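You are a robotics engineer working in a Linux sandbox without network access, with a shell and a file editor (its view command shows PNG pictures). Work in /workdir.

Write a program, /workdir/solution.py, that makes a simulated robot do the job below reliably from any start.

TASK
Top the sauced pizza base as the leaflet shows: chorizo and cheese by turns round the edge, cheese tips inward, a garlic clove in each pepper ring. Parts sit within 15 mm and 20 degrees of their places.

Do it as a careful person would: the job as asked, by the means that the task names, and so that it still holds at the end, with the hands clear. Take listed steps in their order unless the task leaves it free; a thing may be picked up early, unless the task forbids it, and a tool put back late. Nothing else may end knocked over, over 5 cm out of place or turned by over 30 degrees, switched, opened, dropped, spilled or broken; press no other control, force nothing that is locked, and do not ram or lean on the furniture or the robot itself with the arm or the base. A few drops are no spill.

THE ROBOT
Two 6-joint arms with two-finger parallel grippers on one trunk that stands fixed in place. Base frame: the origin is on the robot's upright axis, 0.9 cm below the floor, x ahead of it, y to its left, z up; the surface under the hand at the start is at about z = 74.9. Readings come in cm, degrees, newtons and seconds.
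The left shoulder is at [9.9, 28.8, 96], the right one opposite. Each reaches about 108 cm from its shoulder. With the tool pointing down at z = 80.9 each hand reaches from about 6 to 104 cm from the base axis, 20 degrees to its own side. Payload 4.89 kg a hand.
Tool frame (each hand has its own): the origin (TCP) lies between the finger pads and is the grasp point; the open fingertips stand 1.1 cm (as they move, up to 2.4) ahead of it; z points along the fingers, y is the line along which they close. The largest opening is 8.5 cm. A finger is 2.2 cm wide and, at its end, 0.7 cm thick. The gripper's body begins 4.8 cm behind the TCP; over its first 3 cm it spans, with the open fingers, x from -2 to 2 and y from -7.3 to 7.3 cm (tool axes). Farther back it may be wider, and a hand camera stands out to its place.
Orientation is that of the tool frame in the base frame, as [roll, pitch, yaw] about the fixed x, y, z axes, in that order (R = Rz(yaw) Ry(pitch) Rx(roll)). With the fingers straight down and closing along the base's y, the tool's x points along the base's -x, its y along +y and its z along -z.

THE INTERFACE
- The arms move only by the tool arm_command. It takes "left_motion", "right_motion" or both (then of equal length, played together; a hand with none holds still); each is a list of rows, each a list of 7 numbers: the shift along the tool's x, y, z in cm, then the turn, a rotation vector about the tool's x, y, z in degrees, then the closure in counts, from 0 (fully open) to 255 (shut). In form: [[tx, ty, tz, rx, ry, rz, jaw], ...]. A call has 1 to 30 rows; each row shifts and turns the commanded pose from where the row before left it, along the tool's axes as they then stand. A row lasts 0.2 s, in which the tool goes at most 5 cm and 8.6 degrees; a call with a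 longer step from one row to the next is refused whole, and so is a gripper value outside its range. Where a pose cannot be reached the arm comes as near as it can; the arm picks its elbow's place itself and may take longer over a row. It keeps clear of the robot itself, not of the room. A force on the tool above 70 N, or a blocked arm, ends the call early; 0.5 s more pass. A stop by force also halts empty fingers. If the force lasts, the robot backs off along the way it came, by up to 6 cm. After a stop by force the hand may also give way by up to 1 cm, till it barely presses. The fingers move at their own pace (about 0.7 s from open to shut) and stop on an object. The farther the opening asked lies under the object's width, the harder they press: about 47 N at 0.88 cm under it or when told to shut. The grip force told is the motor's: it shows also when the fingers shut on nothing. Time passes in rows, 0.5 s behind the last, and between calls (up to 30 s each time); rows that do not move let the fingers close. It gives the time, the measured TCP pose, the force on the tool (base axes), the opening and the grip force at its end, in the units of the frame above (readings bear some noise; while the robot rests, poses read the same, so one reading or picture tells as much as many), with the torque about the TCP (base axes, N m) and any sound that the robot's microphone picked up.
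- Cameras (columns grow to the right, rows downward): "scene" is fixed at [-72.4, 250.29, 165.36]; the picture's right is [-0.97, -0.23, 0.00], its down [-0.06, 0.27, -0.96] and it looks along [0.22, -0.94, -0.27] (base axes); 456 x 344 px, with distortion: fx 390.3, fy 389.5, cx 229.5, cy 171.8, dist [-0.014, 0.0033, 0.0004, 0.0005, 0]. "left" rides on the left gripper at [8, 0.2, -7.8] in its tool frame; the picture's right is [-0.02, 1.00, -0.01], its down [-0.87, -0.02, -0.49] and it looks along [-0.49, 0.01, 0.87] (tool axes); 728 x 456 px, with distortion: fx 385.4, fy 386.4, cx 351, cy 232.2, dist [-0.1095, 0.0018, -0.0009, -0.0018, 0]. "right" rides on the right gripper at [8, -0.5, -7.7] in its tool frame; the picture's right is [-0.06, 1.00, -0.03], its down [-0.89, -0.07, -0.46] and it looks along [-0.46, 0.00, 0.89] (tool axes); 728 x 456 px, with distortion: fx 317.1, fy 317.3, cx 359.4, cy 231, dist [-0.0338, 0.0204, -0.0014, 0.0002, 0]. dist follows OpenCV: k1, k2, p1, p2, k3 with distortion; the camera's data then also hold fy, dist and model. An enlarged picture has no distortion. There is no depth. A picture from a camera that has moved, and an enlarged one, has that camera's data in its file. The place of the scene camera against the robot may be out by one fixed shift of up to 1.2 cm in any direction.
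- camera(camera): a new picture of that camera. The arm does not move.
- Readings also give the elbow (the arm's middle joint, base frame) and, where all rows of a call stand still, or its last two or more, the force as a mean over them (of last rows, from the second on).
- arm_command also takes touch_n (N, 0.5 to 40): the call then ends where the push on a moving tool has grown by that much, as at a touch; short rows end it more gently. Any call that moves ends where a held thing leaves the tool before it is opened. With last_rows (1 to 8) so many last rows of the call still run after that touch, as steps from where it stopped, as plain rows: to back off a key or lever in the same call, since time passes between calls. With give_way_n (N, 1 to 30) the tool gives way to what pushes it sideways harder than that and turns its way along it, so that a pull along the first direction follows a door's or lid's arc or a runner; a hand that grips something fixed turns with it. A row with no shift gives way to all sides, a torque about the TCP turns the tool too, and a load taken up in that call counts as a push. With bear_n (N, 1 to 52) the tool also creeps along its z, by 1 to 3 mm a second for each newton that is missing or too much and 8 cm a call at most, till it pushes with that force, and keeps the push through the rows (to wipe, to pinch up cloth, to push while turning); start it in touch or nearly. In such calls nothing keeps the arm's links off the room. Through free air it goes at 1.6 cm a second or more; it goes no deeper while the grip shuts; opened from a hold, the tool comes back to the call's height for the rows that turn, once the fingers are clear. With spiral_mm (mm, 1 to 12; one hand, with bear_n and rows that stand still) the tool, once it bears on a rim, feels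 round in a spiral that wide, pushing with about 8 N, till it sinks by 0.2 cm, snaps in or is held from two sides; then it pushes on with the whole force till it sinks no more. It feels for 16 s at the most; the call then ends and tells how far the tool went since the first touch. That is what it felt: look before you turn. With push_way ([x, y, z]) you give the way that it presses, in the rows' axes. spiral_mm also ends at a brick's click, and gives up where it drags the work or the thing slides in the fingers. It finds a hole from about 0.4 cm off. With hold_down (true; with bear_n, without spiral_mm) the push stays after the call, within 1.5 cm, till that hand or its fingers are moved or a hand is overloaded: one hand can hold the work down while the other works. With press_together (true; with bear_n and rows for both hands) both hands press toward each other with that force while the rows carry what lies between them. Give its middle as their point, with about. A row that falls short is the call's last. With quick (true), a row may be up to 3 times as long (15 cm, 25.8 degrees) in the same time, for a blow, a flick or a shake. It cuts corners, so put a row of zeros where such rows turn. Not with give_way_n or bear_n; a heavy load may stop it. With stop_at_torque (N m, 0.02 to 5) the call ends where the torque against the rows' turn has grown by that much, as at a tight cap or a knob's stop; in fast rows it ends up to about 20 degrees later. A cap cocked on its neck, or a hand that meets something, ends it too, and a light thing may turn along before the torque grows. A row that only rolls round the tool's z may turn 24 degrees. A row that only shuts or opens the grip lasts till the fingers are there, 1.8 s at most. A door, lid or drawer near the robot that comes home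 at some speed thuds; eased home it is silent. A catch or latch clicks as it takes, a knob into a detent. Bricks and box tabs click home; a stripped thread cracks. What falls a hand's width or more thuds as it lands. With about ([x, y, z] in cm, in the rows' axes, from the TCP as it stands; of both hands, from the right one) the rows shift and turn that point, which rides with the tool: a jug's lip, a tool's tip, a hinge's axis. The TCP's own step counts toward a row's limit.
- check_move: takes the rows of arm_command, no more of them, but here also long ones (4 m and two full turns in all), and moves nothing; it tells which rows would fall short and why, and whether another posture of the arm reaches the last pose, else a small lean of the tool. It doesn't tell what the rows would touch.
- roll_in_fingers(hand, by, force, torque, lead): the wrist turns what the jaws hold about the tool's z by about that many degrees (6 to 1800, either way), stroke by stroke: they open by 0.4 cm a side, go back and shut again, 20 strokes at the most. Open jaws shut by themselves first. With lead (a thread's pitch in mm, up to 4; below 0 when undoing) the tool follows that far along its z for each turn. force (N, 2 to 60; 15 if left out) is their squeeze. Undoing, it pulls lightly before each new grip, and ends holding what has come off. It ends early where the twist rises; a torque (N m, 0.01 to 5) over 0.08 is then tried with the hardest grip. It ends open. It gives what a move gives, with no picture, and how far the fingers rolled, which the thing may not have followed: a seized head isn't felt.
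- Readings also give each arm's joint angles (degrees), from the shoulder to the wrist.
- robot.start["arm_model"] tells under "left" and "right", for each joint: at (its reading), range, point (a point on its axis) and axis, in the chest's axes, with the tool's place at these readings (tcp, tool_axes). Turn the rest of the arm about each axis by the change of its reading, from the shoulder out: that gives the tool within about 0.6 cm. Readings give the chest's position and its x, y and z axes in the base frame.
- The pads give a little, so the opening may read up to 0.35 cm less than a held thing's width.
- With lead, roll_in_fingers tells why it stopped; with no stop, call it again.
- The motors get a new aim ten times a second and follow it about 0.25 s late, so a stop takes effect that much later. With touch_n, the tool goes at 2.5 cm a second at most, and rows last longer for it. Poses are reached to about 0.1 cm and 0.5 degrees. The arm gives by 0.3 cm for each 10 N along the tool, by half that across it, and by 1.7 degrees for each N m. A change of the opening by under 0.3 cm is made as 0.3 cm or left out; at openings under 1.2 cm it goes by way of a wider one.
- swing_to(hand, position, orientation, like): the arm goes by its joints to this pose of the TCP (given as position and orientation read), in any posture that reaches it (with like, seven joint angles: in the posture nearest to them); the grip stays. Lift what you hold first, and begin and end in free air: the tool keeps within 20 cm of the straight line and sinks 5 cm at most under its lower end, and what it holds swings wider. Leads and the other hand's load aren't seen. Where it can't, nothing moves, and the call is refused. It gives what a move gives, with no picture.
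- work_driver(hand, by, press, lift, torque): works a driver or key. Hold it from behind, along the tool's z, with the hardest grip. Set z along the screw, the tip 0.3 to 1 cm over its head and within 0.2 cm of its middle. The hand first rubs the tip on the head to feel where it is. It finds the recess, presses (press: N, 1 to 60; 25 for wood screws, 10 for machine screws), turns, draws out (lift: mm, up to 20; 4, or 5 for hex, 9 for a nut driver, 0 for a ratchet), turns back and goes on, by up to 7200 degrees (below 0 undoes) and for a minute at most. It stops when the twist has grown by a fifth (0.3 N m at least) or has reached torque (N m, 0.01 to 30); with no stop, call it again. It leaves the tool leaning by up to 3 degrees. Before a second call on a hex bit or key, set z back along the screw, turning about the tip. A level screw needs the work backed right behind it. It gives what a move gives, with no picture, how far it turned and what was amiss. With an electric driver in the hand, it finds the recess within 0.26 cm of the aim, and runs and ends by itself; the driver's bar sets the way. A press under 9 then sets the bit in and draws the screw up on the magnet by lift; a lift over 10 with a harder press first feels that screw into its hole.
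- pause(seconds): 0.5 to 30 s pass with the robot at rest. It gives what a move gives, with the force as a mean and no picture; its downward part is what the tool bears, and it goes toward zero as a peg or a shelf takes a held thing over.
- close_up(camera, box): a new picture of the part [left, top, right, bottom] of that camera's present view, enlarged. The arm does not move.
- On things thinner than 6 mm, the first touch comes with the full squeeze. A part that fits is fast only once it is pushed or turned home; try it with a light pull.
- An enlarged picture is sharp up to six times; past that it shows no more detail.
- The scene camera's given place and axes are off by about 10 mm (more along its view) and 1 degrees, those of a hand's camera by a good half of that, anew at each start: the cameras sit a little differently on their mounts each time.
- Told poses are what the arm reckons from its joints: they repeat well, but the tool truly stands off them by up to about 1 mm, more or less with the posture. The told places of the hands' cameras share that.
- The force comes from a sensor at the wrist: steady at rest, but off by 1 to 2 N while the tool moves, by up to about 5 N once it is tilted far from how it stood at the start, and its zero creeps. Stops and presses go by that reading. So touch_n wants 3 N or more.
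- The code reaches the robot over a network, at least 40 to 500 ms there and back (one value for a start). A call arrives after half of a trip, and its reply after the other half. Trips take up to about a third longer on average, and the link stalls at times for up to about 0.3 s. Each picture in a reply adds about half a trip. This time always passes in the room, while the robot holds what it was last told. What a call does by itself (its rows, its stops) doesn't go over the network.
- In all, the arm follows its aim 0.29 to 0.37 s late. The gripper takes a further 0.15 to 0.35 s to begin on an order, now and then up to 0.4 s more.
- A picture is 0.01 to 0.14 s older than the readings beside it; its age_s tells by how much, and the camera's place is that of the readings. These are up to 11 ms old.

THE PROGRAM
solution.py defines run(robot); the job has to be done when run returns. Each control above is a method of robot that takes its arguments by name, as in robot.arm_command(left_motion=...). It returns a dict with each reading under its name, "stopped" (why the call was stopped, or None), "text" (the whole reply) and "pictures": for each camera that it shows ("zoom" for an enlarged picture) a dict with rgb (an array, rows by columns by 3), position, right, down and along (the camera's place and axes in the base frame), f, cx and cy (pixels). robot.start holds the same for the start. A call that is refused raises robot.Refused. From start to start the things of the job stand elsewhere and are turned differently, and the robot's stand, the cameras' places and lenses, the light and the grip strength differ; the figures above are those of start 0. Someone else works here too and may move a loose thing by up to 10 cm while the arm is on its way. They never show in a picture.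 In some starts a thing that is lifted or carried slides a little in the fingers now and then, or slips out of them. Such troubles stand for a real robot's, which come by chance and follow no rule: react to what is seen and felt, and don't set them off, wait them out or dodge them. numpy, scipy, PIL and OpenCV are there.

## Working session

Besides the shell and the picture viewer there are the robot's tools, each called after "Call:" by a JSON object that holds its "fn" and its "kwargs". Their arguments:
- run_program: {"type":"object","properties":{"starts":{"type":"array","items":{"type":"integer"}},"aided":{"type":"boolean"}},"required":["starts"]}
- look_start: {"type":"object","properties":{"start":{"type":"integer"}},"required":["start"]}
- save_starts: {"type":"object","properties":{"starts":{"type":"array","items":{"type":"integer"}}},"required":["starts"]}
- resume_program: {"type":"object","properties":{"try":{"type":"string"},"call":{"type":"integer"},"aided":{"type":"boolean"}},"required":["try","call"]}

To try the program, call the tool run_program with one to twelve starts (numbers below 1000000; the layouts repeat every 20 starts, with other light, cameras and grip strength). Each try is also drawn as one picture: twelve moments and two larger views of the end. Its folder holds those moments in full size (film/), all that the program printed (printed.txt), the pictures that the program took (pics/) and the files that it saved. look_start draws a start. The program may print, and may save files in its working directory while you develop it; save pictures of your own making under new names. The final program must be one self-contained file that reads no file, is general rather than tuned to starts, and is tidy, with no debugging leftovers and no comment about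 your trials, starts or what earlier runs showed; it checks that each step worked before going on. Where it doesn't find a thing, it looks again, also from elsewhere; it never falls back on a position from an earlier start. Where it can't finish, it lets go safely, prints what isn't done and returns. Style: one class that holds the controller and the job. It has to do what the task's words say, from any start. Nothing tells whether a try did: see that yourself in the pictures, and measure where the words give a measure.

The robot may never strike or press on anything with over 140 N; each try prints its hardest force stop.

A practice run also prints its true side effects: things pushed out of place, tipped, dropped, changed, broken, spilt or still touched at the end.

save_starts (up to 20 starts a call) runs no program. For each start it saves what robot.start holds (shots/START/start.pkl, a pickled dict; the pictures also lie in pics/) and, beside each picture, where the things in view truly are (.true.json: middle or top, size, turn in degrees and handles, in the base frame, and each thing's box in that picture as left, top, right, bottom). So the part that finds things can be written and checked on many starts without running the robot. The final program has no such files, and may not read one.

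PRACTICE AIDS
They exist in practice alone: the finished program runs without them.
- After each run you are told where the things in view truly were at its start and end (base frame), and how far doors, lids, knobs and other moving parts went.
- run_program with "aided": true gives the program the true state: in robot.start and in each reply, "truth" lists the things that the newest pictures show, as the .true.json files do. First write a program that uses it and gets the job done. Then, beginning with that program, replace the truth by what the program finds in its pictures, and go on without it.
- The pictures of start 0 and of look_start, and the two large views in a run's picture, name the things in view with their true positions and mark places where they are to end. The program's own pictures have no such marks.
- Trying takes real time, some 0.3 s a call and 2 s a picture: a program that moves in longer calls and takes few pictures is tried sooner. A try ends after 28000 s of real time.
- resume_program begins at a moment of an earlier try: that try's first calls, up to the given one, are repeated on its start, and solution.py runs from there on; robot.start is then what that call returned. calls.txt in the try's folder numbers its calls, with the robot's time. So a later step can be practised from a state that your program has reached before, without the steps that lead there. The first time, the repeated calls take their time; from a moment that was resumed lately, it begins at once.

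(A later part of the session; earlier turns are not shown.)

Call:
{"fn": "run_program", "kwargs": {"starts": [2,4,13], "aided": true}}

```text
start 2: the program ran to its end; ended at 399 s after 198 calls; force stops 0; side effects: none; picture: runs/010_start2/film.png
truly, at the start (base frame, cm): chorizo slice middle [78.0, 16.3, 74.9], turned -120.0 degrees; sheep cheese piece middle [71.1, -50.4, 75.0], turned 26.0 degrees; chorizo slice middle [56.5, 10.1, 74.9], turned 66.0 degrees; sheep cheese piece middle [40.8, -20.3, 73.8], turned -66.0 degrees; chorizo slice middle [43.9, 2.1, 73.8], turned -12.0 degrees; sheep cheese piece middle [61.0, -28.0, 75.0], turned 171.0 degrees; chorizo slice middle [82.1, 20.6, 73.8], turned 174.0 degrees; chorizo slice middle [78.5, 36.2, 73.8], turned 111.0 degrees; sheep cheese piece middle [43.4, -31.6, 73.8], turned 4.0 degrees; chorizo slice middle [62.0, 15.1, 74.9], turned -104.0 degrees; sheep cheese piece middle [64.5, -55.5, 73.8], turned -100.0 degrees; yellow pepper ring middle [67.2, -32.0, 75.0], turned -51.0 degrees; garlic clove middle [91.9, 23.3, 74.0], turned -54.0 degrees; green pepper ring middle [64.1, -42.4, 75.0], turned -171.0 degrees; yellow pepper ring middle [67.1, 27.6, 75.0], turned -89.0 degrees; garlic clove middle [80.0, 8.0, 74.0], turned 103.0 degrees
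truly, at the end (base frame, cm): chorizo slice middle [78.0, 16.3, 74.9], turned -120.0 degrees; sheep cheese piece middle [71.1, -50.5, 75.0], turned 25.0 degrees; chorizo slice middle [56.5, 10.1, 74.9], turned 66.0 degrees; sheep cheese piece middle [40.8, -20.3, 73.8], turned -66.0 degrees; chorizo slice middle [43.9, 2.1, 73.8], turned -12.0 degrees; sheep cheese piece middle [61.0, -28.0, 75.0], turned 171.0 degrees; chorizo slice middle [82.1, 20.6, 73.8], turned 174.0 degrees; sheep cheese piece middle [32.2, -36.1, 73.8], turned -39.0 degrees; chorizo slice middle [78.5, 36.2, 73.8], turned 111.0 degrees; sheep cheese piece middle [43.4, -31.6, 73.8], turned 4.0 degrees; chorizo slice middle [62.0, 15.1, 74.9], turned -104.0 degrees; sheep cheese piece middle [64.5, -55.5, 73.8], turned -100.0 degrees; yellow pepper ring middle [67.2, -32.0, 75.0], turned -52.0 degrees; garlic clove middle [91.9, 23.3, 74.0], turned -54.0 degrees; green pepper ring middle [64.1, -42.4, 75.0], turned -171.0 degrees; garlic clove middle [85.4, -35.0, 74.0], turned -116.0 degrees

start 4: the program ran to its end; ended at 469 s after 204 calls; force stops 0; side effects: none; picture: runs/010_start4/film.png
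truly, at the start (base frame, cm): chorizo slice middle [58.6, 46.3, 75.7], turned -13.0 degrees; sheep cheese piece middle [59.0, -32.2, 74.6], turned 62.0 degrees; chorizo slice middle [50.5, 37.5, 74.6], turned -131.0 degrees; sheep cheese piece middle [53.2, 3.5, 74.6], turned 120.0 degrees; chorizo slice middle [36.7, 39.5, 74.6], turned 32.0 degrees; sheep cheese piece middle [71.4, -9.7, 75.8], turned -89.0 degrees; chorizo slice middle [94.2, 53.5, 74.6], turned 30.0 degrees; sheep cheese piece middle [52.3, -13.5, 74.6], turned -46.0 degrees; chorizo slice middle [46.3, 43.7, 74.6], turned 54.0 degrees; sheep cheese piece middle [81.0, -0.2, 75.8], turned -48.0 degrees; chorizo slice middle [45.7, 19.1, 74.6], turned -124.0 degrees; sheep cheese piece middle [87.0, -12.6, 75.8], turned -54.0 degrees; green pepper ring middle [77.7, -6.1, 75.8], turned -167.0 degrees; garlic clove middle [82.6, 45.2, 75.9], turned 11.0 degrees; yellow pepper ring middle [72.8, 40.2, 75.8], turned -131.0 degrees; garlic clove middle [84.9, -8.8, 75.9], turned -151.0 degrees
truly, at the end (base frame, cm): chorizo slice middle [58.6, 46.3, 75.7], turned -13.0 degrees; chorizo slice middle [50.5, 37.5, 74.6], turned -131.0 degrees; sheep cheese piece middle [53.2, 3.5, 74.6], turned 120.0 degrees; chorizo slice middle [36.7, 39.5, 74.6], turned 32.0 degrees; sheep cheese piece middle [71.4, -9.7, 75.8], turned -89.0 degrees; chorizo slice middle [94.2, 53.6, 74.6], turned 30.0 degrees; sheep cheese piece middle [52.3, -13.5, 74.6], turned -46.0 degrees; chorizo slice middle [46.3, 43.7, 74.6], turned 54.0 degrees; sheep cheese piece middle [81.0, -0.2, 75.8], turned -48.0 degrees; sheep cheese piece middle [87.0, -12.6, 75.8], turned -54.0 degrees; green pepper ring middle [76.4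, -8.3, 75.8], turned -166.0 degrees; garlic clove middle [82.6, 45.2, 75.9], turned 11.0 degrees; yellow pepper ring middle [72.8, 40.2, 75.8], turned -131.0 degrees; garlic clove middle [84.9, -8.8, 75.9], turned -151.0 degrees; green pepper ring middle [73.9, 54.6, 75.8], turned 152.0 degrees; garlic clove middle [81.2, 36.5, 75.9], turned 18.0 degrees

start 13: the program ran to its end; ended at 433 s after 203 calls; force stops 0; side effects: basque ring green broken; picture: runs/010_start13/film.png
truly, at the start (base frame, cm): chorizo slice middle [53.9, 29.8, 74.3], turned 75.0 degrees; sheep cheese piece middle [61.7, -31.2, 75.4], turned 126.0 degrees; chorizo slice middle [43.9, 38.3, 74.3], turned -99.0 degrees; sheep cheese piece middle [72.8, -15.0, 75.4], turned -149.0 degrees; chorizo slice middle [77.1, 41.3, 75.4], turned -122.0 degrees; sheep cheese piece middle [98.0, -23.3, 74.3], turned 2.0 degrees; chorizo slice middle [72.4, 26.6, 75.4], turned 40.0 degrees; sheep cheese piece middle [76.7, -38.9, 74.3], turned -34.0 degrees; chorizo slice middle [100.7, 35.2, 74.3], turned -157.0 degrees; chorizo slice middle [56.6, 23.4, 74.3], turned 175.0 degrees; sheep cheese piece middle [58.4, -13.0, 74.3], turned 106.0 degrees; green pepper ring middle [70.1, 53.2, 74.3], turned -106.0 degrees; garlic clove middle [90.5, 39.5, 75.6], turned 125.0 degrees; garlic clove middle [91.7, -18.1, 74.5], turned -168.0 degrees; green pepper ring middle [78.9, -32.6, 75.4], turned 16.0 degrees; garlic clove middle [88.6, 35.4, 75.6], turned -100.0 degrees
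truly, at the end (base frame, cm): sheep cheese piece middle [61.6, -31.2, 75.4], turned 126.0 degrees; sheep cheese piece middle [72.8, -15.0, 75.4], turned -149.0 degrees; chorizo slice middle [72.4, 26.6, 75.4], turned 40.0 degrees; sheep cheese piece middle [76.7, -38.9, 74.3], turned -34.0 degrees; sheep cheese piece middle [58.4, -13.0, 74.3], turned 106.0 degrees; green pepper ring middle [70.1, 53.2, 74.3], turned -106.0 degrees; garlic clove middle [90.6, 39.5, 75.6], turned 125.0 degrees; yellow pepper ring middle [77.8, -21.5, 75.4], turned -60.0 degrees; garlic clove middle [91.7, -18.1, 74.5], turned -168.0 degrees; green pepper ring middle [78.9, -32.6, 75.4], turned 17.0 degrees; garlic clove middle [88.6, 35.4, 75.6], turned -100.0 degrees; yellow pepper ring middle [82.0, 32.4, 75.4], turned 34.0 degrees; maple topping board middle [77.1, 33.3, 74.5], turned -99.0 degrees; leaflet middle [104.3, 7.0, 87.5], turned -91.0 degrees; sauced pizza base middle [73.9, 4.8, 75.4], turned -139.0 degrees
```

```bash
cd /workdir/runs; for s in 2 4 13; do echo == $s; grep CURVE 010_start$s/log.txt | cut -d' ' -f3- | sed 's/0\././g'; done; tail -5 010_start2/calls.txt
```

```text
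== 2
green ring right dir 0 w 4.99 .25:.29/1.1 .22:.25/1.7 .18:.20/3.0 .15:.18/4.1 .12:.18/4.6 .08:.05/1.5S .05:.14/6.9
yellow ring right dir 90 w 4.99 .25:.25/1.2 .22:.20/2.2 .18:.20/2.6 .15:.14/7.4 .12:.14/7.8 .08:.14/6.0 .05:.20/.2
chorizo left dir 60 w 3.61 .26:.24/.1 .22:.15/.0 .19:.11/.0 .16:.06/.1 .13:.06/.0 .09:.00/.3 .06:.02/.4 .03:-.05/.2 -.01:-.05/.5 -.04:-.13/.7 -.07:-.24/1.5 -.11:-.13/1.3 -.14:-.24/2.1 -.17:-.29/2.5 -.20:-.24/1.7 -.24:-.24/1.9 -.27:-.24/2.0
cheese right dir 0 w 3.85 .25:.15/.0 .22:.15/.1 .18:.07/.1 .15:.07/.0 .12:.02/.1 .09:.02/.0 .05:.00/.4 .02:.00/.7 -.01:.00/2.9 -.05:.00/4.8 -.08:.00/5.6 -.11:-.04/3.4S -.15:-.04/11.0 -.18:-.04/13.3 -.21:-.04/11.8
cheese right dir 90 w 3.06 .25:.13/.0 .22:.13/.0 .18:.06/.1 .15:.11/.1 .11:.02/.0 .07:.02/.0 .03:.02/.2 -.00:-.02/1.1 -.04:-.02/2.2 -.08:-.02/3.2 -.12:-.02/4.9 -.15:-.02/4.4S -.19:-.02/12.4 -.23:-.02/8.4
garlic left dir 90 w 1.48 .24:.28/.0 .21:.24/.2 .18:.24/.1 .15:.19/.1 .11:.13/.0 .08:.13/.0 .05:.13/.2 .01:.08/.1 -.02:-.01/.1 -.05:-.01/.0 -.09:-.01/.0 -.12:-.05/1.0 -.15:-.05/3.1 -.18:-.05/4.9 -.22:-.05/5.8 -.25:-.05/4.2S -.28:-.05/1.9 -.32:-.05/15.7
== 4
green ring right dir 0 w 4.91 .27:.24/.9 .23:.16/1.1 .20:.16/.3 .17:.10/.0 .13:.10/.3 .10:.02/.2 .06:.05/.2
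yellow ring right dir 90 w 4.91 .27:.21/.1 .23:.13/.0 .20:.13/.1 .17:.10/.0 .13:.10/.0 .10:.05/.1 .06:.02/2.1 .03:.05/1.4 -.00:-.04/2.2 -.04:-.07/2.3 -.07:-.26/2.5 -.10:-.12/2.5 -.14:-.15/2.1
chorizo left dir 60 w 3.55 .25:.17/.1 .22:.17/.1 .19:.09/.0 .15:.09/.1 .12:.06/.6 .09:.06/.3 .05:.06/.0 .02:-.08/.4 -.01:-.02/.7 -.05:-.27/.8 -.08:-.16/.7 -.11:-.16/.5 -.14:-.19/.3 -.18:-.27/1.0 -.21:-.39/1.1 -.24:-.44/1.2
cheese right dir 0 w 3.78 .25:.14/.0 .22:.14/.1 .18:.14/.1 .15:.06/.2 .12:.06/.1 .08:-.03/.1 .05:-.03/.1 .02:-.03/.5 -.02:-.03/3.4 -.05:-.03/3.8 -.08:.31/1.8S -.11:-.03/4.6S -.15:-.03/8.5 -.18:-.03/8.6 -.21:-.03/1.7S
cheese right dir 90 w 3.01 .23:.18/.0 .20:.10/.1 .16:.10/.0 .12:.04/.0 .08:.04/.1 .05:.04/.0 .01:-.01/.3 -.03:-.01/.6 -.06:-.01/3.5 -.10:-.01/4.3 -.14:-.01/5.1 -.18:-.01/5.1S -.21:-.04/8.5 -.25:-.04/1.4 -.29:-.04/1.6S
garlic right dir 90 w 1.46 .24:.22/.0 .20:.25/.1 .17:.19/.0 .14:.22/.0 .10:.11/.1 .07:.11/.0 .04:.11/.1 .00:.05/.0 -.03:.02/.0 -.06:-.03/.1 -.09:-.06/.2 -.13:-.06/.5 -.16:-.06/4.0 -.19:-.06/5.3 -.23:.81/.5 -.26:-.06/9.6 -.29:-.06/11.2 -.33:-.06/8.6S -.36:-.06/15.5S
== 13
green ring right dir 0 w 4.65 .26:.23/.9 .22:.19/1.4 .19:-.41/1.5 .15:.15/.1 .12:.02/.0 .09:-.01/.1 .05:-.05/.0
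yellow ring right dir 90 w 4.65 .26:.27/.0 .22:.23/1.2 .19:.19/1.1 .15:.15/1.3 .12:.11/2.2 .09:.11/1.9 .05:.07/2.3 .02:.07/2.1
chorizo left dir 75 w 3.35 .25:.17/.1 .22:.17/.0 .19:.13/.1 .15:.13/.2 .12:-.00/.2 .09:.05/.1 .05:.05/.1 .02:-.00/.0 -.01:-.10/.1 -.04:-.10/.0 -.08:-.10/.0 -.11:-.19/.1 -.15:-.23/.0 -.19:-.23/.1 -.22:-.27/.0 -.26:-.31/.1 -.30:-.31/.0 -.33:-.39/.0 -.37:-.39/.0 -.41:-.39/.1
cheese right dir 0 w 3.58 .25:.18/.0 .22:.18/.1 .18:.11/.0 .15:.11/.1 .12:.11/.0 .08:.02/.0 .05:.02/.2 .02:.02/.1 -.01:-.02/1.0 -.05:-.02/1.8 -.08:-.02/2.2 -.11:-.06/5.2 -.15:-.06/4.8 -.18:-.06/4.1S -.21:-.06/6.8
cheese right dir 90 w 2.85 .24:.19/.1 .21:.19/.1 .17:.11/.0 .13:.11/.1 .09:.07/.2 .06:-.01/.0 .02:-.01/.2 -.02:-.01/.3 -.06:-.01/1.9 -.09:-.01/2.1 -.13:-.04/2.2 -.17:-.04/3.8 -.21:-.04/2.6S -.24:-.04/3.9 -.28:-.04/4.5
garlic left dir 90 w 1.38 .25:.26/.0 .21:.26/.1 .18:.18/.0 .15:.18/.0 .11:.18/.0 .08:.10/.1 .05:.10/.1 .02:.10/.2 -.02:-.02/.1 -.05:-.02/.1 -.08:-.02/.0 -.12:-.02/1.2 -.15:-.02/2.0 -.18:-.02/2.3 -.22:-.02/4.3 -.25:-.02/4.7 -.28:-.02/5.4S -.32:-.02/6.1
194 391.6 s arm_command
195 393.5 s arm_command
196 395.1 s arm_command
197 396.6 s arm_command
198 398.8 s arm_command
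```

```bash
cd /workdir/runs; for s in 2 3 13 4; do echo == $s; grep -E "PLAN|squeeze True|carried" 009_start$s/log.txt | awk '/PLAN/{k=$3; h=($4=="ring")?$5:$4} /squeeze/{f=$10; d=$8-$5} /carried/{printf "%s%s %.2f %s>%s; ",substr(k,1,3),toupper(substr(h,1,1)),d,f,$4}' | cut -c1-900; echo; done; grep -h STOP 010_start*/log.txt | cut -c1-120 | sed 's/^[^ ]* //' | sort | uniq -c; sed -n 72,90p 010_start13/calls.txt | awk '{printf "%s:%s ",$1,$2}'; cat ../runs/006_start0/printed.txt | head -40 | cut -c1-250
```

```text
== 2
yelR 0.31 22.9>22.5; yelL 0.29 24.9>24.8; greR 0.11 13.7>13.7; greL 0.11 14.8>14.8; garL 0.17 5.2>5.2; garR 0.10 3.2>2.6; choL -0.03 2.9>2.3; choL -0.03 2.7>2.8; choL -0.17 4.0>4.2; choL -0.03 2.4>2.2; choL -0.17 3.8>4.0; choL -0.07 2.7>2.2; cheR 0.22 9.0>9.9; cheR 0.14 7.5>7.7; cheR 0.22 11.9>12.8; cheR 0.12 5.9>5.8; cheR 0.12 5.3>5.2; cheR 0.10 11.4>10.7; cheR 0.12 14.4>3.9; cheR 0.10 7.6>8.3; 

== 3
greR 0.24 11.9>10.5; greL 0.08 6.3>6.5; yelR 0.27 11.5>0.0; yelR 0.24 11.7>10.8; yelL 0.11 5.1>4.6; garR 0.18 3.4>3.7; garL 0.18 3.5>3.5; garR 0.18 2.8>4.5; garL 0.18 4.1>3.8; garR 0.24 4.4>4.9; garR 0.14 3.0>3.0; garL 0.18 3.7>3.7; garR 0.14 2.6>2.3; choL 0.11 4.2>3.3; choL 0.08 3.3>3.1; choL 0.04 3.4>2.7; choL 0.08 3.2>3.5; choL 0.11 4.4>4.4; choL 0.05 3.4>2.9; cheR 0.21 4.6>4.6; cheR 0.09 2.5>1.7; cheR 0.09 3.4>3.2; cheR 0.09 4.2>4.5; cheR 0.09 4.0>4.3; cheR 0.07 2.3>2.3; 

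== 13
greR 0.10 3.7>4.0; greL 0.18 7.8>6.9; yelR 0.14 6.5>6.6; yelL 0.10 4.9>4.7; garL 0.16 2.6>3.0; garL 0.13 2.5>2.4; garR 0.20 3.7>3.7; garL 0.12 2.3>1.8; garL 0.22 4.7>3.3; garR 0.20 2.4>3.1; garR 0.22 4.2>4.7; garL 0.22 3.4>3.7; choL 0.05 2.1>2.1; choL 0.09 2.8>2.7; choL 0.09 3.0>3.1; choL 0.06 2.5>2.6; choL -0.01 2.1>2.3; cheR 0.17 2.8>2.7; cheR 0.17 3.9>3.3; cheR 0.08 5.2>5.2; cheR 0.20 4.8>4.1; cheR 0.20 3.6>3.6; cheR 0.10 2.7>2.0; cheR 0.08 4.6>5.5; choL -0.07 2.1>1.0; 

== 4
greL -0.16 3.8>3.8; greL 0.03 4.8>4.1; yelR 0.03 3.7>3.7; yelL -0.16 4.5>3.4; garR 0.16 5.6>4.8; garR 0.19 9.1>9.0; garL 0.16 5.3>4.9; garL 0.13 3.0>2.5; garL 0.16 5.5>5.0; garL 0.23 7.6>7.9; choL -0.10 2.5>1.8; choL -0.15 2.2>1.9; choL -0.01 2.5>0.9; cheR 0.13 5.7>4.8; cheR 0.13 5.8>6.0; cheR 0.13 5.7>5.9; cheR 0.13 5.5>5.7; cheL 0.13 5.3>5.6; cheR 0.13 4.7>0.1; cheL 0.13 5.2>5.0; choL 0.03 4.7>1.4; choL 0.15 8.5>7.9; 

      1   STOP stopped in row 16 (right hand): the force on the tool changed by as much as was asked; the commanded pose
      1   STOP stopped in row 17 (right hand): the force on the tool changed by as much as was asked; the commanded pose
      1   STOP stopped in row 18 (right hand): the force on the tool changed by as much as was asked; the commanded pose
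      1   STOP stopped in row 19 (right hand): the force on the tool changed by as much as was asked; the commanded pose
      2   STOP stopped in row 2 (left hand): the held thing left the tool; the commanded pose is now the measured one
     12   STOP stopped in row 2 (right hand): the held thing left the tool; the commanded pose is now the measured one
      1   STOP stopped in row 20 (right hand): the force on the tool changed by as much as was asked; the commanded pose
72:172.3 73:172.4 74:178.1 75:182.9 76:184.2 77:186.0 78:187.8 79:189.7 80:191.5 81:193.3 82:195.3 83:196.9 84:199.3 85:201.5 86:201.7 87:204.1 88:204.2 89:209.6 90:214.2 stopped stopped in row 14 (left hand): the force on the tool changed by as much as was asked; the commanded pose now lies on the row's line, as far along as the tool got
touch 8.4 0.08 [-0.2, 0.1, 3.6] 8.12
stopped stopped in row 13 (left hand): the force on the tool changed by as much as was asked; the commanded pose now lies on the row's line, as far along as the tool got
touch 4 -0.02 [-0.3, -0.2, 0.5] 3.91
stopped stopped in row 13 (left hand): the force on the tool changed by as much as was asked; the commanded pose now lies on the row's line, as far along as the tool got
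touch 1 -0.04 [0.0, 0.0, 0.0] 0.99
chorizo slice 3.8 [0.03 0.05 0.04] (0.45, 4.21, 0.0, 0.4)(0.1, 3.8, 0.1, 0.3)(-0.25, 3.56, 3.2, 3.0)(-0.6, 3.4, 8.0, 3.2)3.36 7.2
[([61.8, 38.3, 76.6], 92.0, 0, [61.8, 38.3, 76.6], 92.0)]
sheep cheese piece 4.0 [0.14 0.01 0.06] (0.45, 4.44, 0.1, 0.5)(0.1, 4.05, 0.1, 0.4)(-0.25, 3.96, 8.7, 0.3)(-0.6, 3.91, 24.6, 0.6)3.91 24.5
[([50.3, -7.2, 75.4], 69.0, 0, [50.3, -7.3, 75.4], 69.0)]
green pepper ring 5.2 [-0.04  0.   -0.05] (0.3, 5.45, 0.0, 0.6)(-0.1, 5.13, 2.5, 0.6)5.08 1.3
[([78.7, -39.7, 76.6], -115.0, 0, [78.7, -39.7, 76.6], -115.0)]
yellow pepper ring 5.2 [ 0.02  0.02 -0.01] (0.45, 5.57, 0.1, -0.1)(0.1, 5.29, 0.2, 0.2)(-0.25, 4.97, 2.7, 1.2)(-0.6, 4.71, 6.1, 1.0)4.67 5.7
stopped stopped in row 2 (right hand): the force on the tool changed by as much as was asked; the commanded pose now lies on the row's line, as far along as the tool got
[([72.9, -29.9, 76.6], 134.0, 0, [72.9, -29.9, 76.6], 134.0)]
garlic clove 1.5 [ 0.05 -0.01  0.07] (0.45, 2.0, 0.0, 0.3)(0.1, 1.61, 0.1, 0.0)(-0.25, 1.47, 5.1, 0.4)(-0.6, 1.47, 23.3, 0.4)1.47 23.0
[([82.7, 18.4, 76.8], -141.0, 0, [82.7, 18.4, 76.8], -141.0)]
```

```bash
cd /workdir; ls dev runs; wc -l dev/p*.py dev/devlog.py; cat dev/mk.sh; cat dev/p1_geo.py
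```

```text
dev:
above.png
base.py
c.py
cal.py
cal0.npy
cal0.pkl
cal1.pkl
cal3.npy
cal3.pkl
cal7.npy
cal7.pkl
cand.pkl
collect.py
collect2.py
crust.py
det0.pkl
det1.pkl
det3.pkl
det7.pkl
devlog.py
exp1.py
geo.py
l.py
leaf0.png
leaf22.png
m.py
mk.sh
mont0.png
mont1.png
mont2.png
mont3.png
mont4.png
off.py
p1_geo.py
p2_vision.py
p3_ctl.py
p4_job.py
shapes.pkl
shp.py
t.png
t1.py
t10.py
t11.py
t12.py
t2.png
t2.py
t3.py
t4.py
t5.py
t6.py
t7.py
t8.py
t9.py

runs:
002_start1
003_start0
003_start2
004_start0
004_start1
004_start22
005_start0
005_start1
005_start3
005_start7
006_start0
007_start5
007_start6
008_start101
008_start107
008_start108
008_start109
008_start110
008_start111
008_start112
008_start114
008_start115
008_start116
008_start118
008_start119
009_start13
009_start2
009_start3
009_start4
010_start13
010_start2
010_start4
  248 dev/p1_geo.py
  562 dev/p2_vision.py
  387 dev/p3_ctl.py
  245 dev/p4_job.py
   98 dev/devlog.py
 1540 total
cd /workdir/dev; cat p[0-9]_*.py "$@" > ../solution.py; python3 -c "exec(open('/workdir/solution.py').read())"
"""Top a sauced pizza base as its leaflet shows.

Lengths are in cm, angles in degrees and forces in newtons, all in the robot's base frame.
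The toppings' shapes are given for a sauce disc of radius SAUCE_RADIUS and scale with it.
"""
from functools import lru_cache, partial
from itertools import combinations, product
from types import SimpleNamespace

import cv2
import numpy as np
from scipy.ndimage import gaussian_filter, gaussian_filter1d
from scipy.optimize import least_squares
from scipy.spatial.transform import Rotation

SIDE = {"left": 1, "right": -1}
UP = np.array([0.0, 0.0, 1.0])
COMPASS = np.array([(np.cos(angle), np.sin(angle), 0.0) for angle in np.arange(8) * np.pi / 4])
FINGERS_DOWN = np.diag([-1.0, 1.0, -1.0])
WORK_AREA = (24.0, -72.0, 122.0, 72.0)
RELIEF_DENSITY = 8
NOMINAL_TABLE = 74.9
JAW_GAPS = (0.0, 1.13, 2.12, 3.24, 4.23, 5.24, 6.83, 8.5)
JAW_COUNTS = (252, 220, 190, 160, 130, 100, 50, 0)
WIDE_OPEN = JAW_GAPS[-1]
FREE_SIGHT = np.array([-np.sin(0.3), 0.0, np.cos(0.3)])
JOINT_SHELL = 7.0 * Rotation.create_group("I").apply([0.6, 0.0, 0.8])

SAUCE_RADIUS = 13.0
SAUCE_HEIGHT = 1.27
PAN_RADIUS = 15.0
CRUST_HEIGHT = 1.5
PAN_PROFILE = ((13.2, SAUCE_HEIGHT), (14.0, SAUCE_HEIGHT + CRUST_HEIGHT), (14.5, 3.35), (PAN_RADIUS, 3.35))
BOARD_HEIGHT = 1.2
# The leaflet, in units of its width: (right, up the sheet) from the middle of its lower edge.
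LEAFLET_SLOPE = 60.0
LEAFLET_LENGTH = 0.73
LEAFLET_DISCS = np.array([(-0.36, 0.46), (-0.12, 0.46), (0.12, 0.46), (0.36, 0.46),
                          (-0.36, 0.151), (-0.12, 0.146), (0.12, 0.174), (0.36, 0.164)])
LEAFLET_DISC_SIZES = np.array([(0.095, 0.078)] * 7 + [(0.095, 0.095)])
LEAFLET_ICONS = np.array([(-0.041, 0.612), (0.199, 0.612), (0.439, 0.612), (-0.281, 0.302), (-0.041, 0.302)])
INNER_CIRCLE, OUTER_CIRCLE = 4.67, 10.4

RINGS = ("green ring", "yellow ring")
THICKNESS = {"chorizo": 0.8, "cheese": 0.9, "garlic": 1.2, "green ring": 0.9, "yellow ring": 0.9}
SQUEEZE = {"chorizo": 0.25, "cheese": 0.14, "garlic": 0.22, "green ring": 0.35, "yellow ring": 0.35}
SYMMETRY = {"chorizo": 15, "cheese": 360, "garlic": 360, "green ring": 90, "yellow ring": 90}
PLACE_TOLERANCE, TURN_TOLERANCE = 0.65, 13.0
SEEN, SURE = 0.24, 0.3
HOVER = 4.5
PAD_WIDTH = 2.2

# Ways to hold a topping: (closing direction, x of the pads' middle, cost) in its own frame.
RING_GRIPS = [(angle, 0.0, {0: 0, 45: 8}.get(angle % 90, 16)) for angle in np.arange(0.0, 180.0, 22.5)]
GRIPS = {"chorizo": [(angle, 0.0, 0) for angle in np.arange(0.0, 180.0, 15.0)],
         "cheese": [(0.0, 0.0, 0), (90.0, 1.1, 0), (75.0, 1.4, 0), (105.0, 1.4, 0)],
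         "garlic": [(90.0, -0.1, 0), (75.0, -0.1, 12), (105.0, -0.1, 12), (0.0, 0.0, 15)],
         "green ring": RING_GRIPS, "yellow ring": RING_GRIPS}
# Free room beside the closed fingers, and what it costs to have no more than that.
ROOM_COSTS = ((1.3, 0), (0.9, 2), (0.65, 6), (0.45, 14), (0.3, 30), (0.15, 55))
REGRASP_COST = 45


# Camera places for the left hand; the right hand's are mirrored.
SWEEP = ((36, 40, 10, 0), (58, 42, 9, 0), (79, 44, 15, 3), (68, 24, 30, 14), (58, 16, 10, 0), (36, 12, 10, 0))
SWEEP_SHIFTS = ((0, 0, 0), (4, -6, -3), (-4, 7, -6))
CALIBRATION_VIEWS = (((-24, 4, 29), -30), ((-2, 22, 30), 60), ((-6, -18, 32), -110),
                     ((-12, 20, 30), -120), ((-14, -16, 30), 50), ((3, 4, 25), -20))


# ---------------------------------------------------------------- geometry

def unit(vectors):
    return vectors / np.linalg.norm(vectors, axis=-1, keepdims=True)


def heading(angle):
    """Level unit vectors at these angles from the x axis."""
    angle = np.radians(angle)
    return np.stack([np.cos(angle), np.sin(angle), np.zeros_like(angle)], axis=-1)


def bearing(vector):
    return np.degrees(np.arctan2(vector[..., 1], vector[..., 0]))


def wrap(angle, period=360.0):
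    return (angle + period / 2) % period - period / 2


def turn(rotation_vector):
    return Rotation.from_rotvec(rotation_vector, degrees=True).as_matrix()


def swing(start, end):
    """Rotation vector of the shortest turn from one direction to another."""
    axis = np.cross(start, end)
    sine = np.linalg.norm(axis)
    return axis / max(sine, 1e-12) * np.degrees(np.arctan2(sine, np.dot(start, end)))


def apart(first, second):
    """Distance as seen from above."""
    return np.linalg.norm(np.asarray(first)[..., :2] - np.asarray(second)[..., :2], axis=-1)


def level_grid(area, z, density):
    """Points of a level plane; rows run along y and columns along x."""
    x, y = np.meshgrid(area[0] + np.arange(round((area[2] - area[0]) * density)) / density,
                       area[1] + np.arange(round((area[3] - area[1]) * density)) / density)
    return np.dstack([x, y, np.full_like(x, z)]).astype(np.float32)


def height_at(relief, points):
    """The heights that a map of the work area gives under these points."""
    cells = np.round((points[..., :2] - WORK_AREA[:2]) * RELIEF_DENSITY).astype(int)
    cells = np.clip(cells, 0, np.array(relief.shape[::-1]) - 1)
    return relief[cells[..., 1], cells[..., 0]]


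def climb(score, starts, spread, rounds=10, count=40, shrink=0.8):
    """Raise score(rows of parameters) from each start by a narrowing random search.

    Returns the results and their scores, the best first.
    """
    noise = np.random.default_rng(0)
    best = np.array(starts, float, ndmin=2)
    rows, size = np.arange(len(best))[:, None], best.shape[1]
    blend = best
    for step in range(rounds):
        trials = blend[:, None] + noise.normal(size=(len(best), count, size)) * spread * shrink ** step
        trials[:, 0], trials[:, 1] = best, blend
        scores = score(trials.reshape(-1, size)).reshape(len(best), count)
        leaders = trials[rows, np.argsort(-scores, axis=1)[:, :count // 8]]
        best, blend = leaders[:, 0], leaders.mean(axis=1)
    order = np.argsort(-scores.max(axis=1))
    return best[order], scores.max(axis=1)[order]


def fingertip(gap):
    """How far the fingertips stand ahead of the TCP; their links swing on an arc."""
    return np.sqrt(5.75 ** 2 - (gap / 2 - 0.57) ** 2) - 3.3


def finger_boxes(gap):
    """Pads, finger links and knuckles as boxes (low corner, high corner) in the tool frame."""
    tip, boxes = fingertip(gap), []
    for side in (-1, 1):
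        for half_width, inner, outer, top, bottom in ((1.1, 0.0, 0.78, 3.9, 0.0),
                                                      (1.4, 0.7, 1.5, 3.9, 1.8),
                                                      (2.0, 0.0, 3.1, 8.0, 3.7)):
            low, high = sorted((side * (gap / 2 + inner), side * (gap / 2 + outer)))
            boxes.append(((-half_width, low, tip - top), (half_width, high, tip - bottom)))
    return boxes


def box_points(low, high, spacing):
    """Points all over the faces of a box."""
    lines = [np.linspace(a, b, int(np.ceil((b - a) / spacing)) + 1) for a, b in zip(low, high)]
    points = np.stack(np.meshgrid(*lines), axis=-1).reshape(-1, 3)
    return points[(np.isclose(points, low) | np.isclose(points, high)).any(axis=1)]


@lru_cache(maxsize=256)
def hand_points(gap, margin):
    """The hand's outside in the tool frame, widened sideways by the margin."""
    body = [((-4.2, -6.6, -9.5), (4.2, 6.6, -6.0)), ((-4.5, -4.5, -20.0), (4.5, 4.5, -7.0)),
            ((4.0, -3.5, -13.0), (12.0, 3.5, -6.0))]
    wider = np.array([margin, margin, 0.0])
    boxes = zip(finger_boxes(gap) + body, [0.3, 0.7, 1.0] * 2 + [2.0] * 3)
    return np.vstack([box_points(low - wider, high + wider, spacing) for (low, high), spacing in boxes])


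def tool_axes(yaw, lean=(0.0, 0.0, 0.0)):
    """The tool turned about the vertical and then leant by a level rotation vector."""
    return turn(lean) @ turn(UP * yaw) @ FINGERS_DOWN


def above(pose):
    """The pose from which the hand comes down to this one, square to its closing direction."""
    position, axes = pose
    return position + HOVER * unit(UP - axes[2, 1] * axes[:, 1]), axes


# ---------------------------------------------------------------- cameras

def make_view(picture, hand, fingers):
    """A picture with its camera; `told` keeps the camera's place before calibration."""
    eye = np.array(picture["position"], float)
    axes = np.array([picture["right"], picture["down"], picture["along"]], float)
    return SimpleNamespace(
        hand=hand, rgb=np.ascontiguousarray(picture["rgb"], np.float32), eye=eye, axes=axes, told=(eye, axes),
        focal=np.array([picture["f"], picture.get("fy", picture["f"])]),
        centre=np.array([picture["cx"], picture["cy"]]),
        dist=np.array(picture.get("dist", np.zeros(5)), float),
        fingers=fingers, clear=np.ones(picture["rgb"].shape[:2], np.uint8))


def remounted(view, error):
    """The view with the shift and turn of the camera on its mount taken into account."""
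    eye, axes = view.told
    return SimpleNamespace(**{**vars(view), "eye": eye + error[:3] @ axes,
                              "axes": turn(error[3:]) @ axes})


def project(view, points):
    local = (points - view.eye) @ view.axes.T
    flat = np.clip(local[..., :2] / np.maximum(local[..., 2:], 1e-3), -1.5, 1.5)
    x, y = flat[..., 0], flat[..., 1]
    k1, k2, p1, p2, k3 = view.dist
    square = x * x + y * y
    capped = np.minimum(square, 2.5)
    radial = 1 + capped * (k1 + capped * (k2 + capped * k3))
    bent = np.stack([x * radial + 2 * p1 * x * y + p2 * (square + 2 * x * x),
                     y * radial + 2 * p2 * x * y + p1 * (square + 2 * y * y)], axis=-1)
    return bent * view.focal + view.centre


def cast(eye, directions, z):
    """Where rays from the eye meet the level z."""
    return eye + directions * (z - eye[2]) / directions[..., 2:]


def sample(view, points):
    """The colours seen at a grid of points, and whether each point is in clear view."""
    pixels = project(view, points).astype(np.float32)
    colours = cv2.remap(view.rgb, pixels, None, cv2.INTER_LINEAR,
                        borderMode=cv2.BORDER_REPLICATE)
    ahead = unit(points - view.eye) @ view.axes[2] > 0.58
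    return colours, (cv2.remap(view.clear, pixels, None, cv2.INTER_NEAREST) > 0) & ahead


def hide(view, corners, margin):
    """Mark the part of the view that a convex body with these corners covers."""
    corners = np.asarray(corners, float)
    shares = np.linspace(0, 0.5, 4)[:, None, None, None]
    points = (corners[:, None] * shares + corners[None] * (1 - shares)).reshape(-1, 3)
    points = points[(points - view.eye) @ view.axes[2] > 0.5]
    if len(points) > 2:
        hull = cv2.convexHull(project(view, points).astype(np.int32))
        cv2.fillConvexPoly(view.clear, hull, 0)
        cv2.polylines(view.clear, [hull], True, 0, int(2 * np.radians(margin) * view.focal[0]) + 1)


def log_colour(colours):
    """Differences of this depend little on the light and on the camera's colour cast."""
    return np.log(colours + np.float32(15))
```

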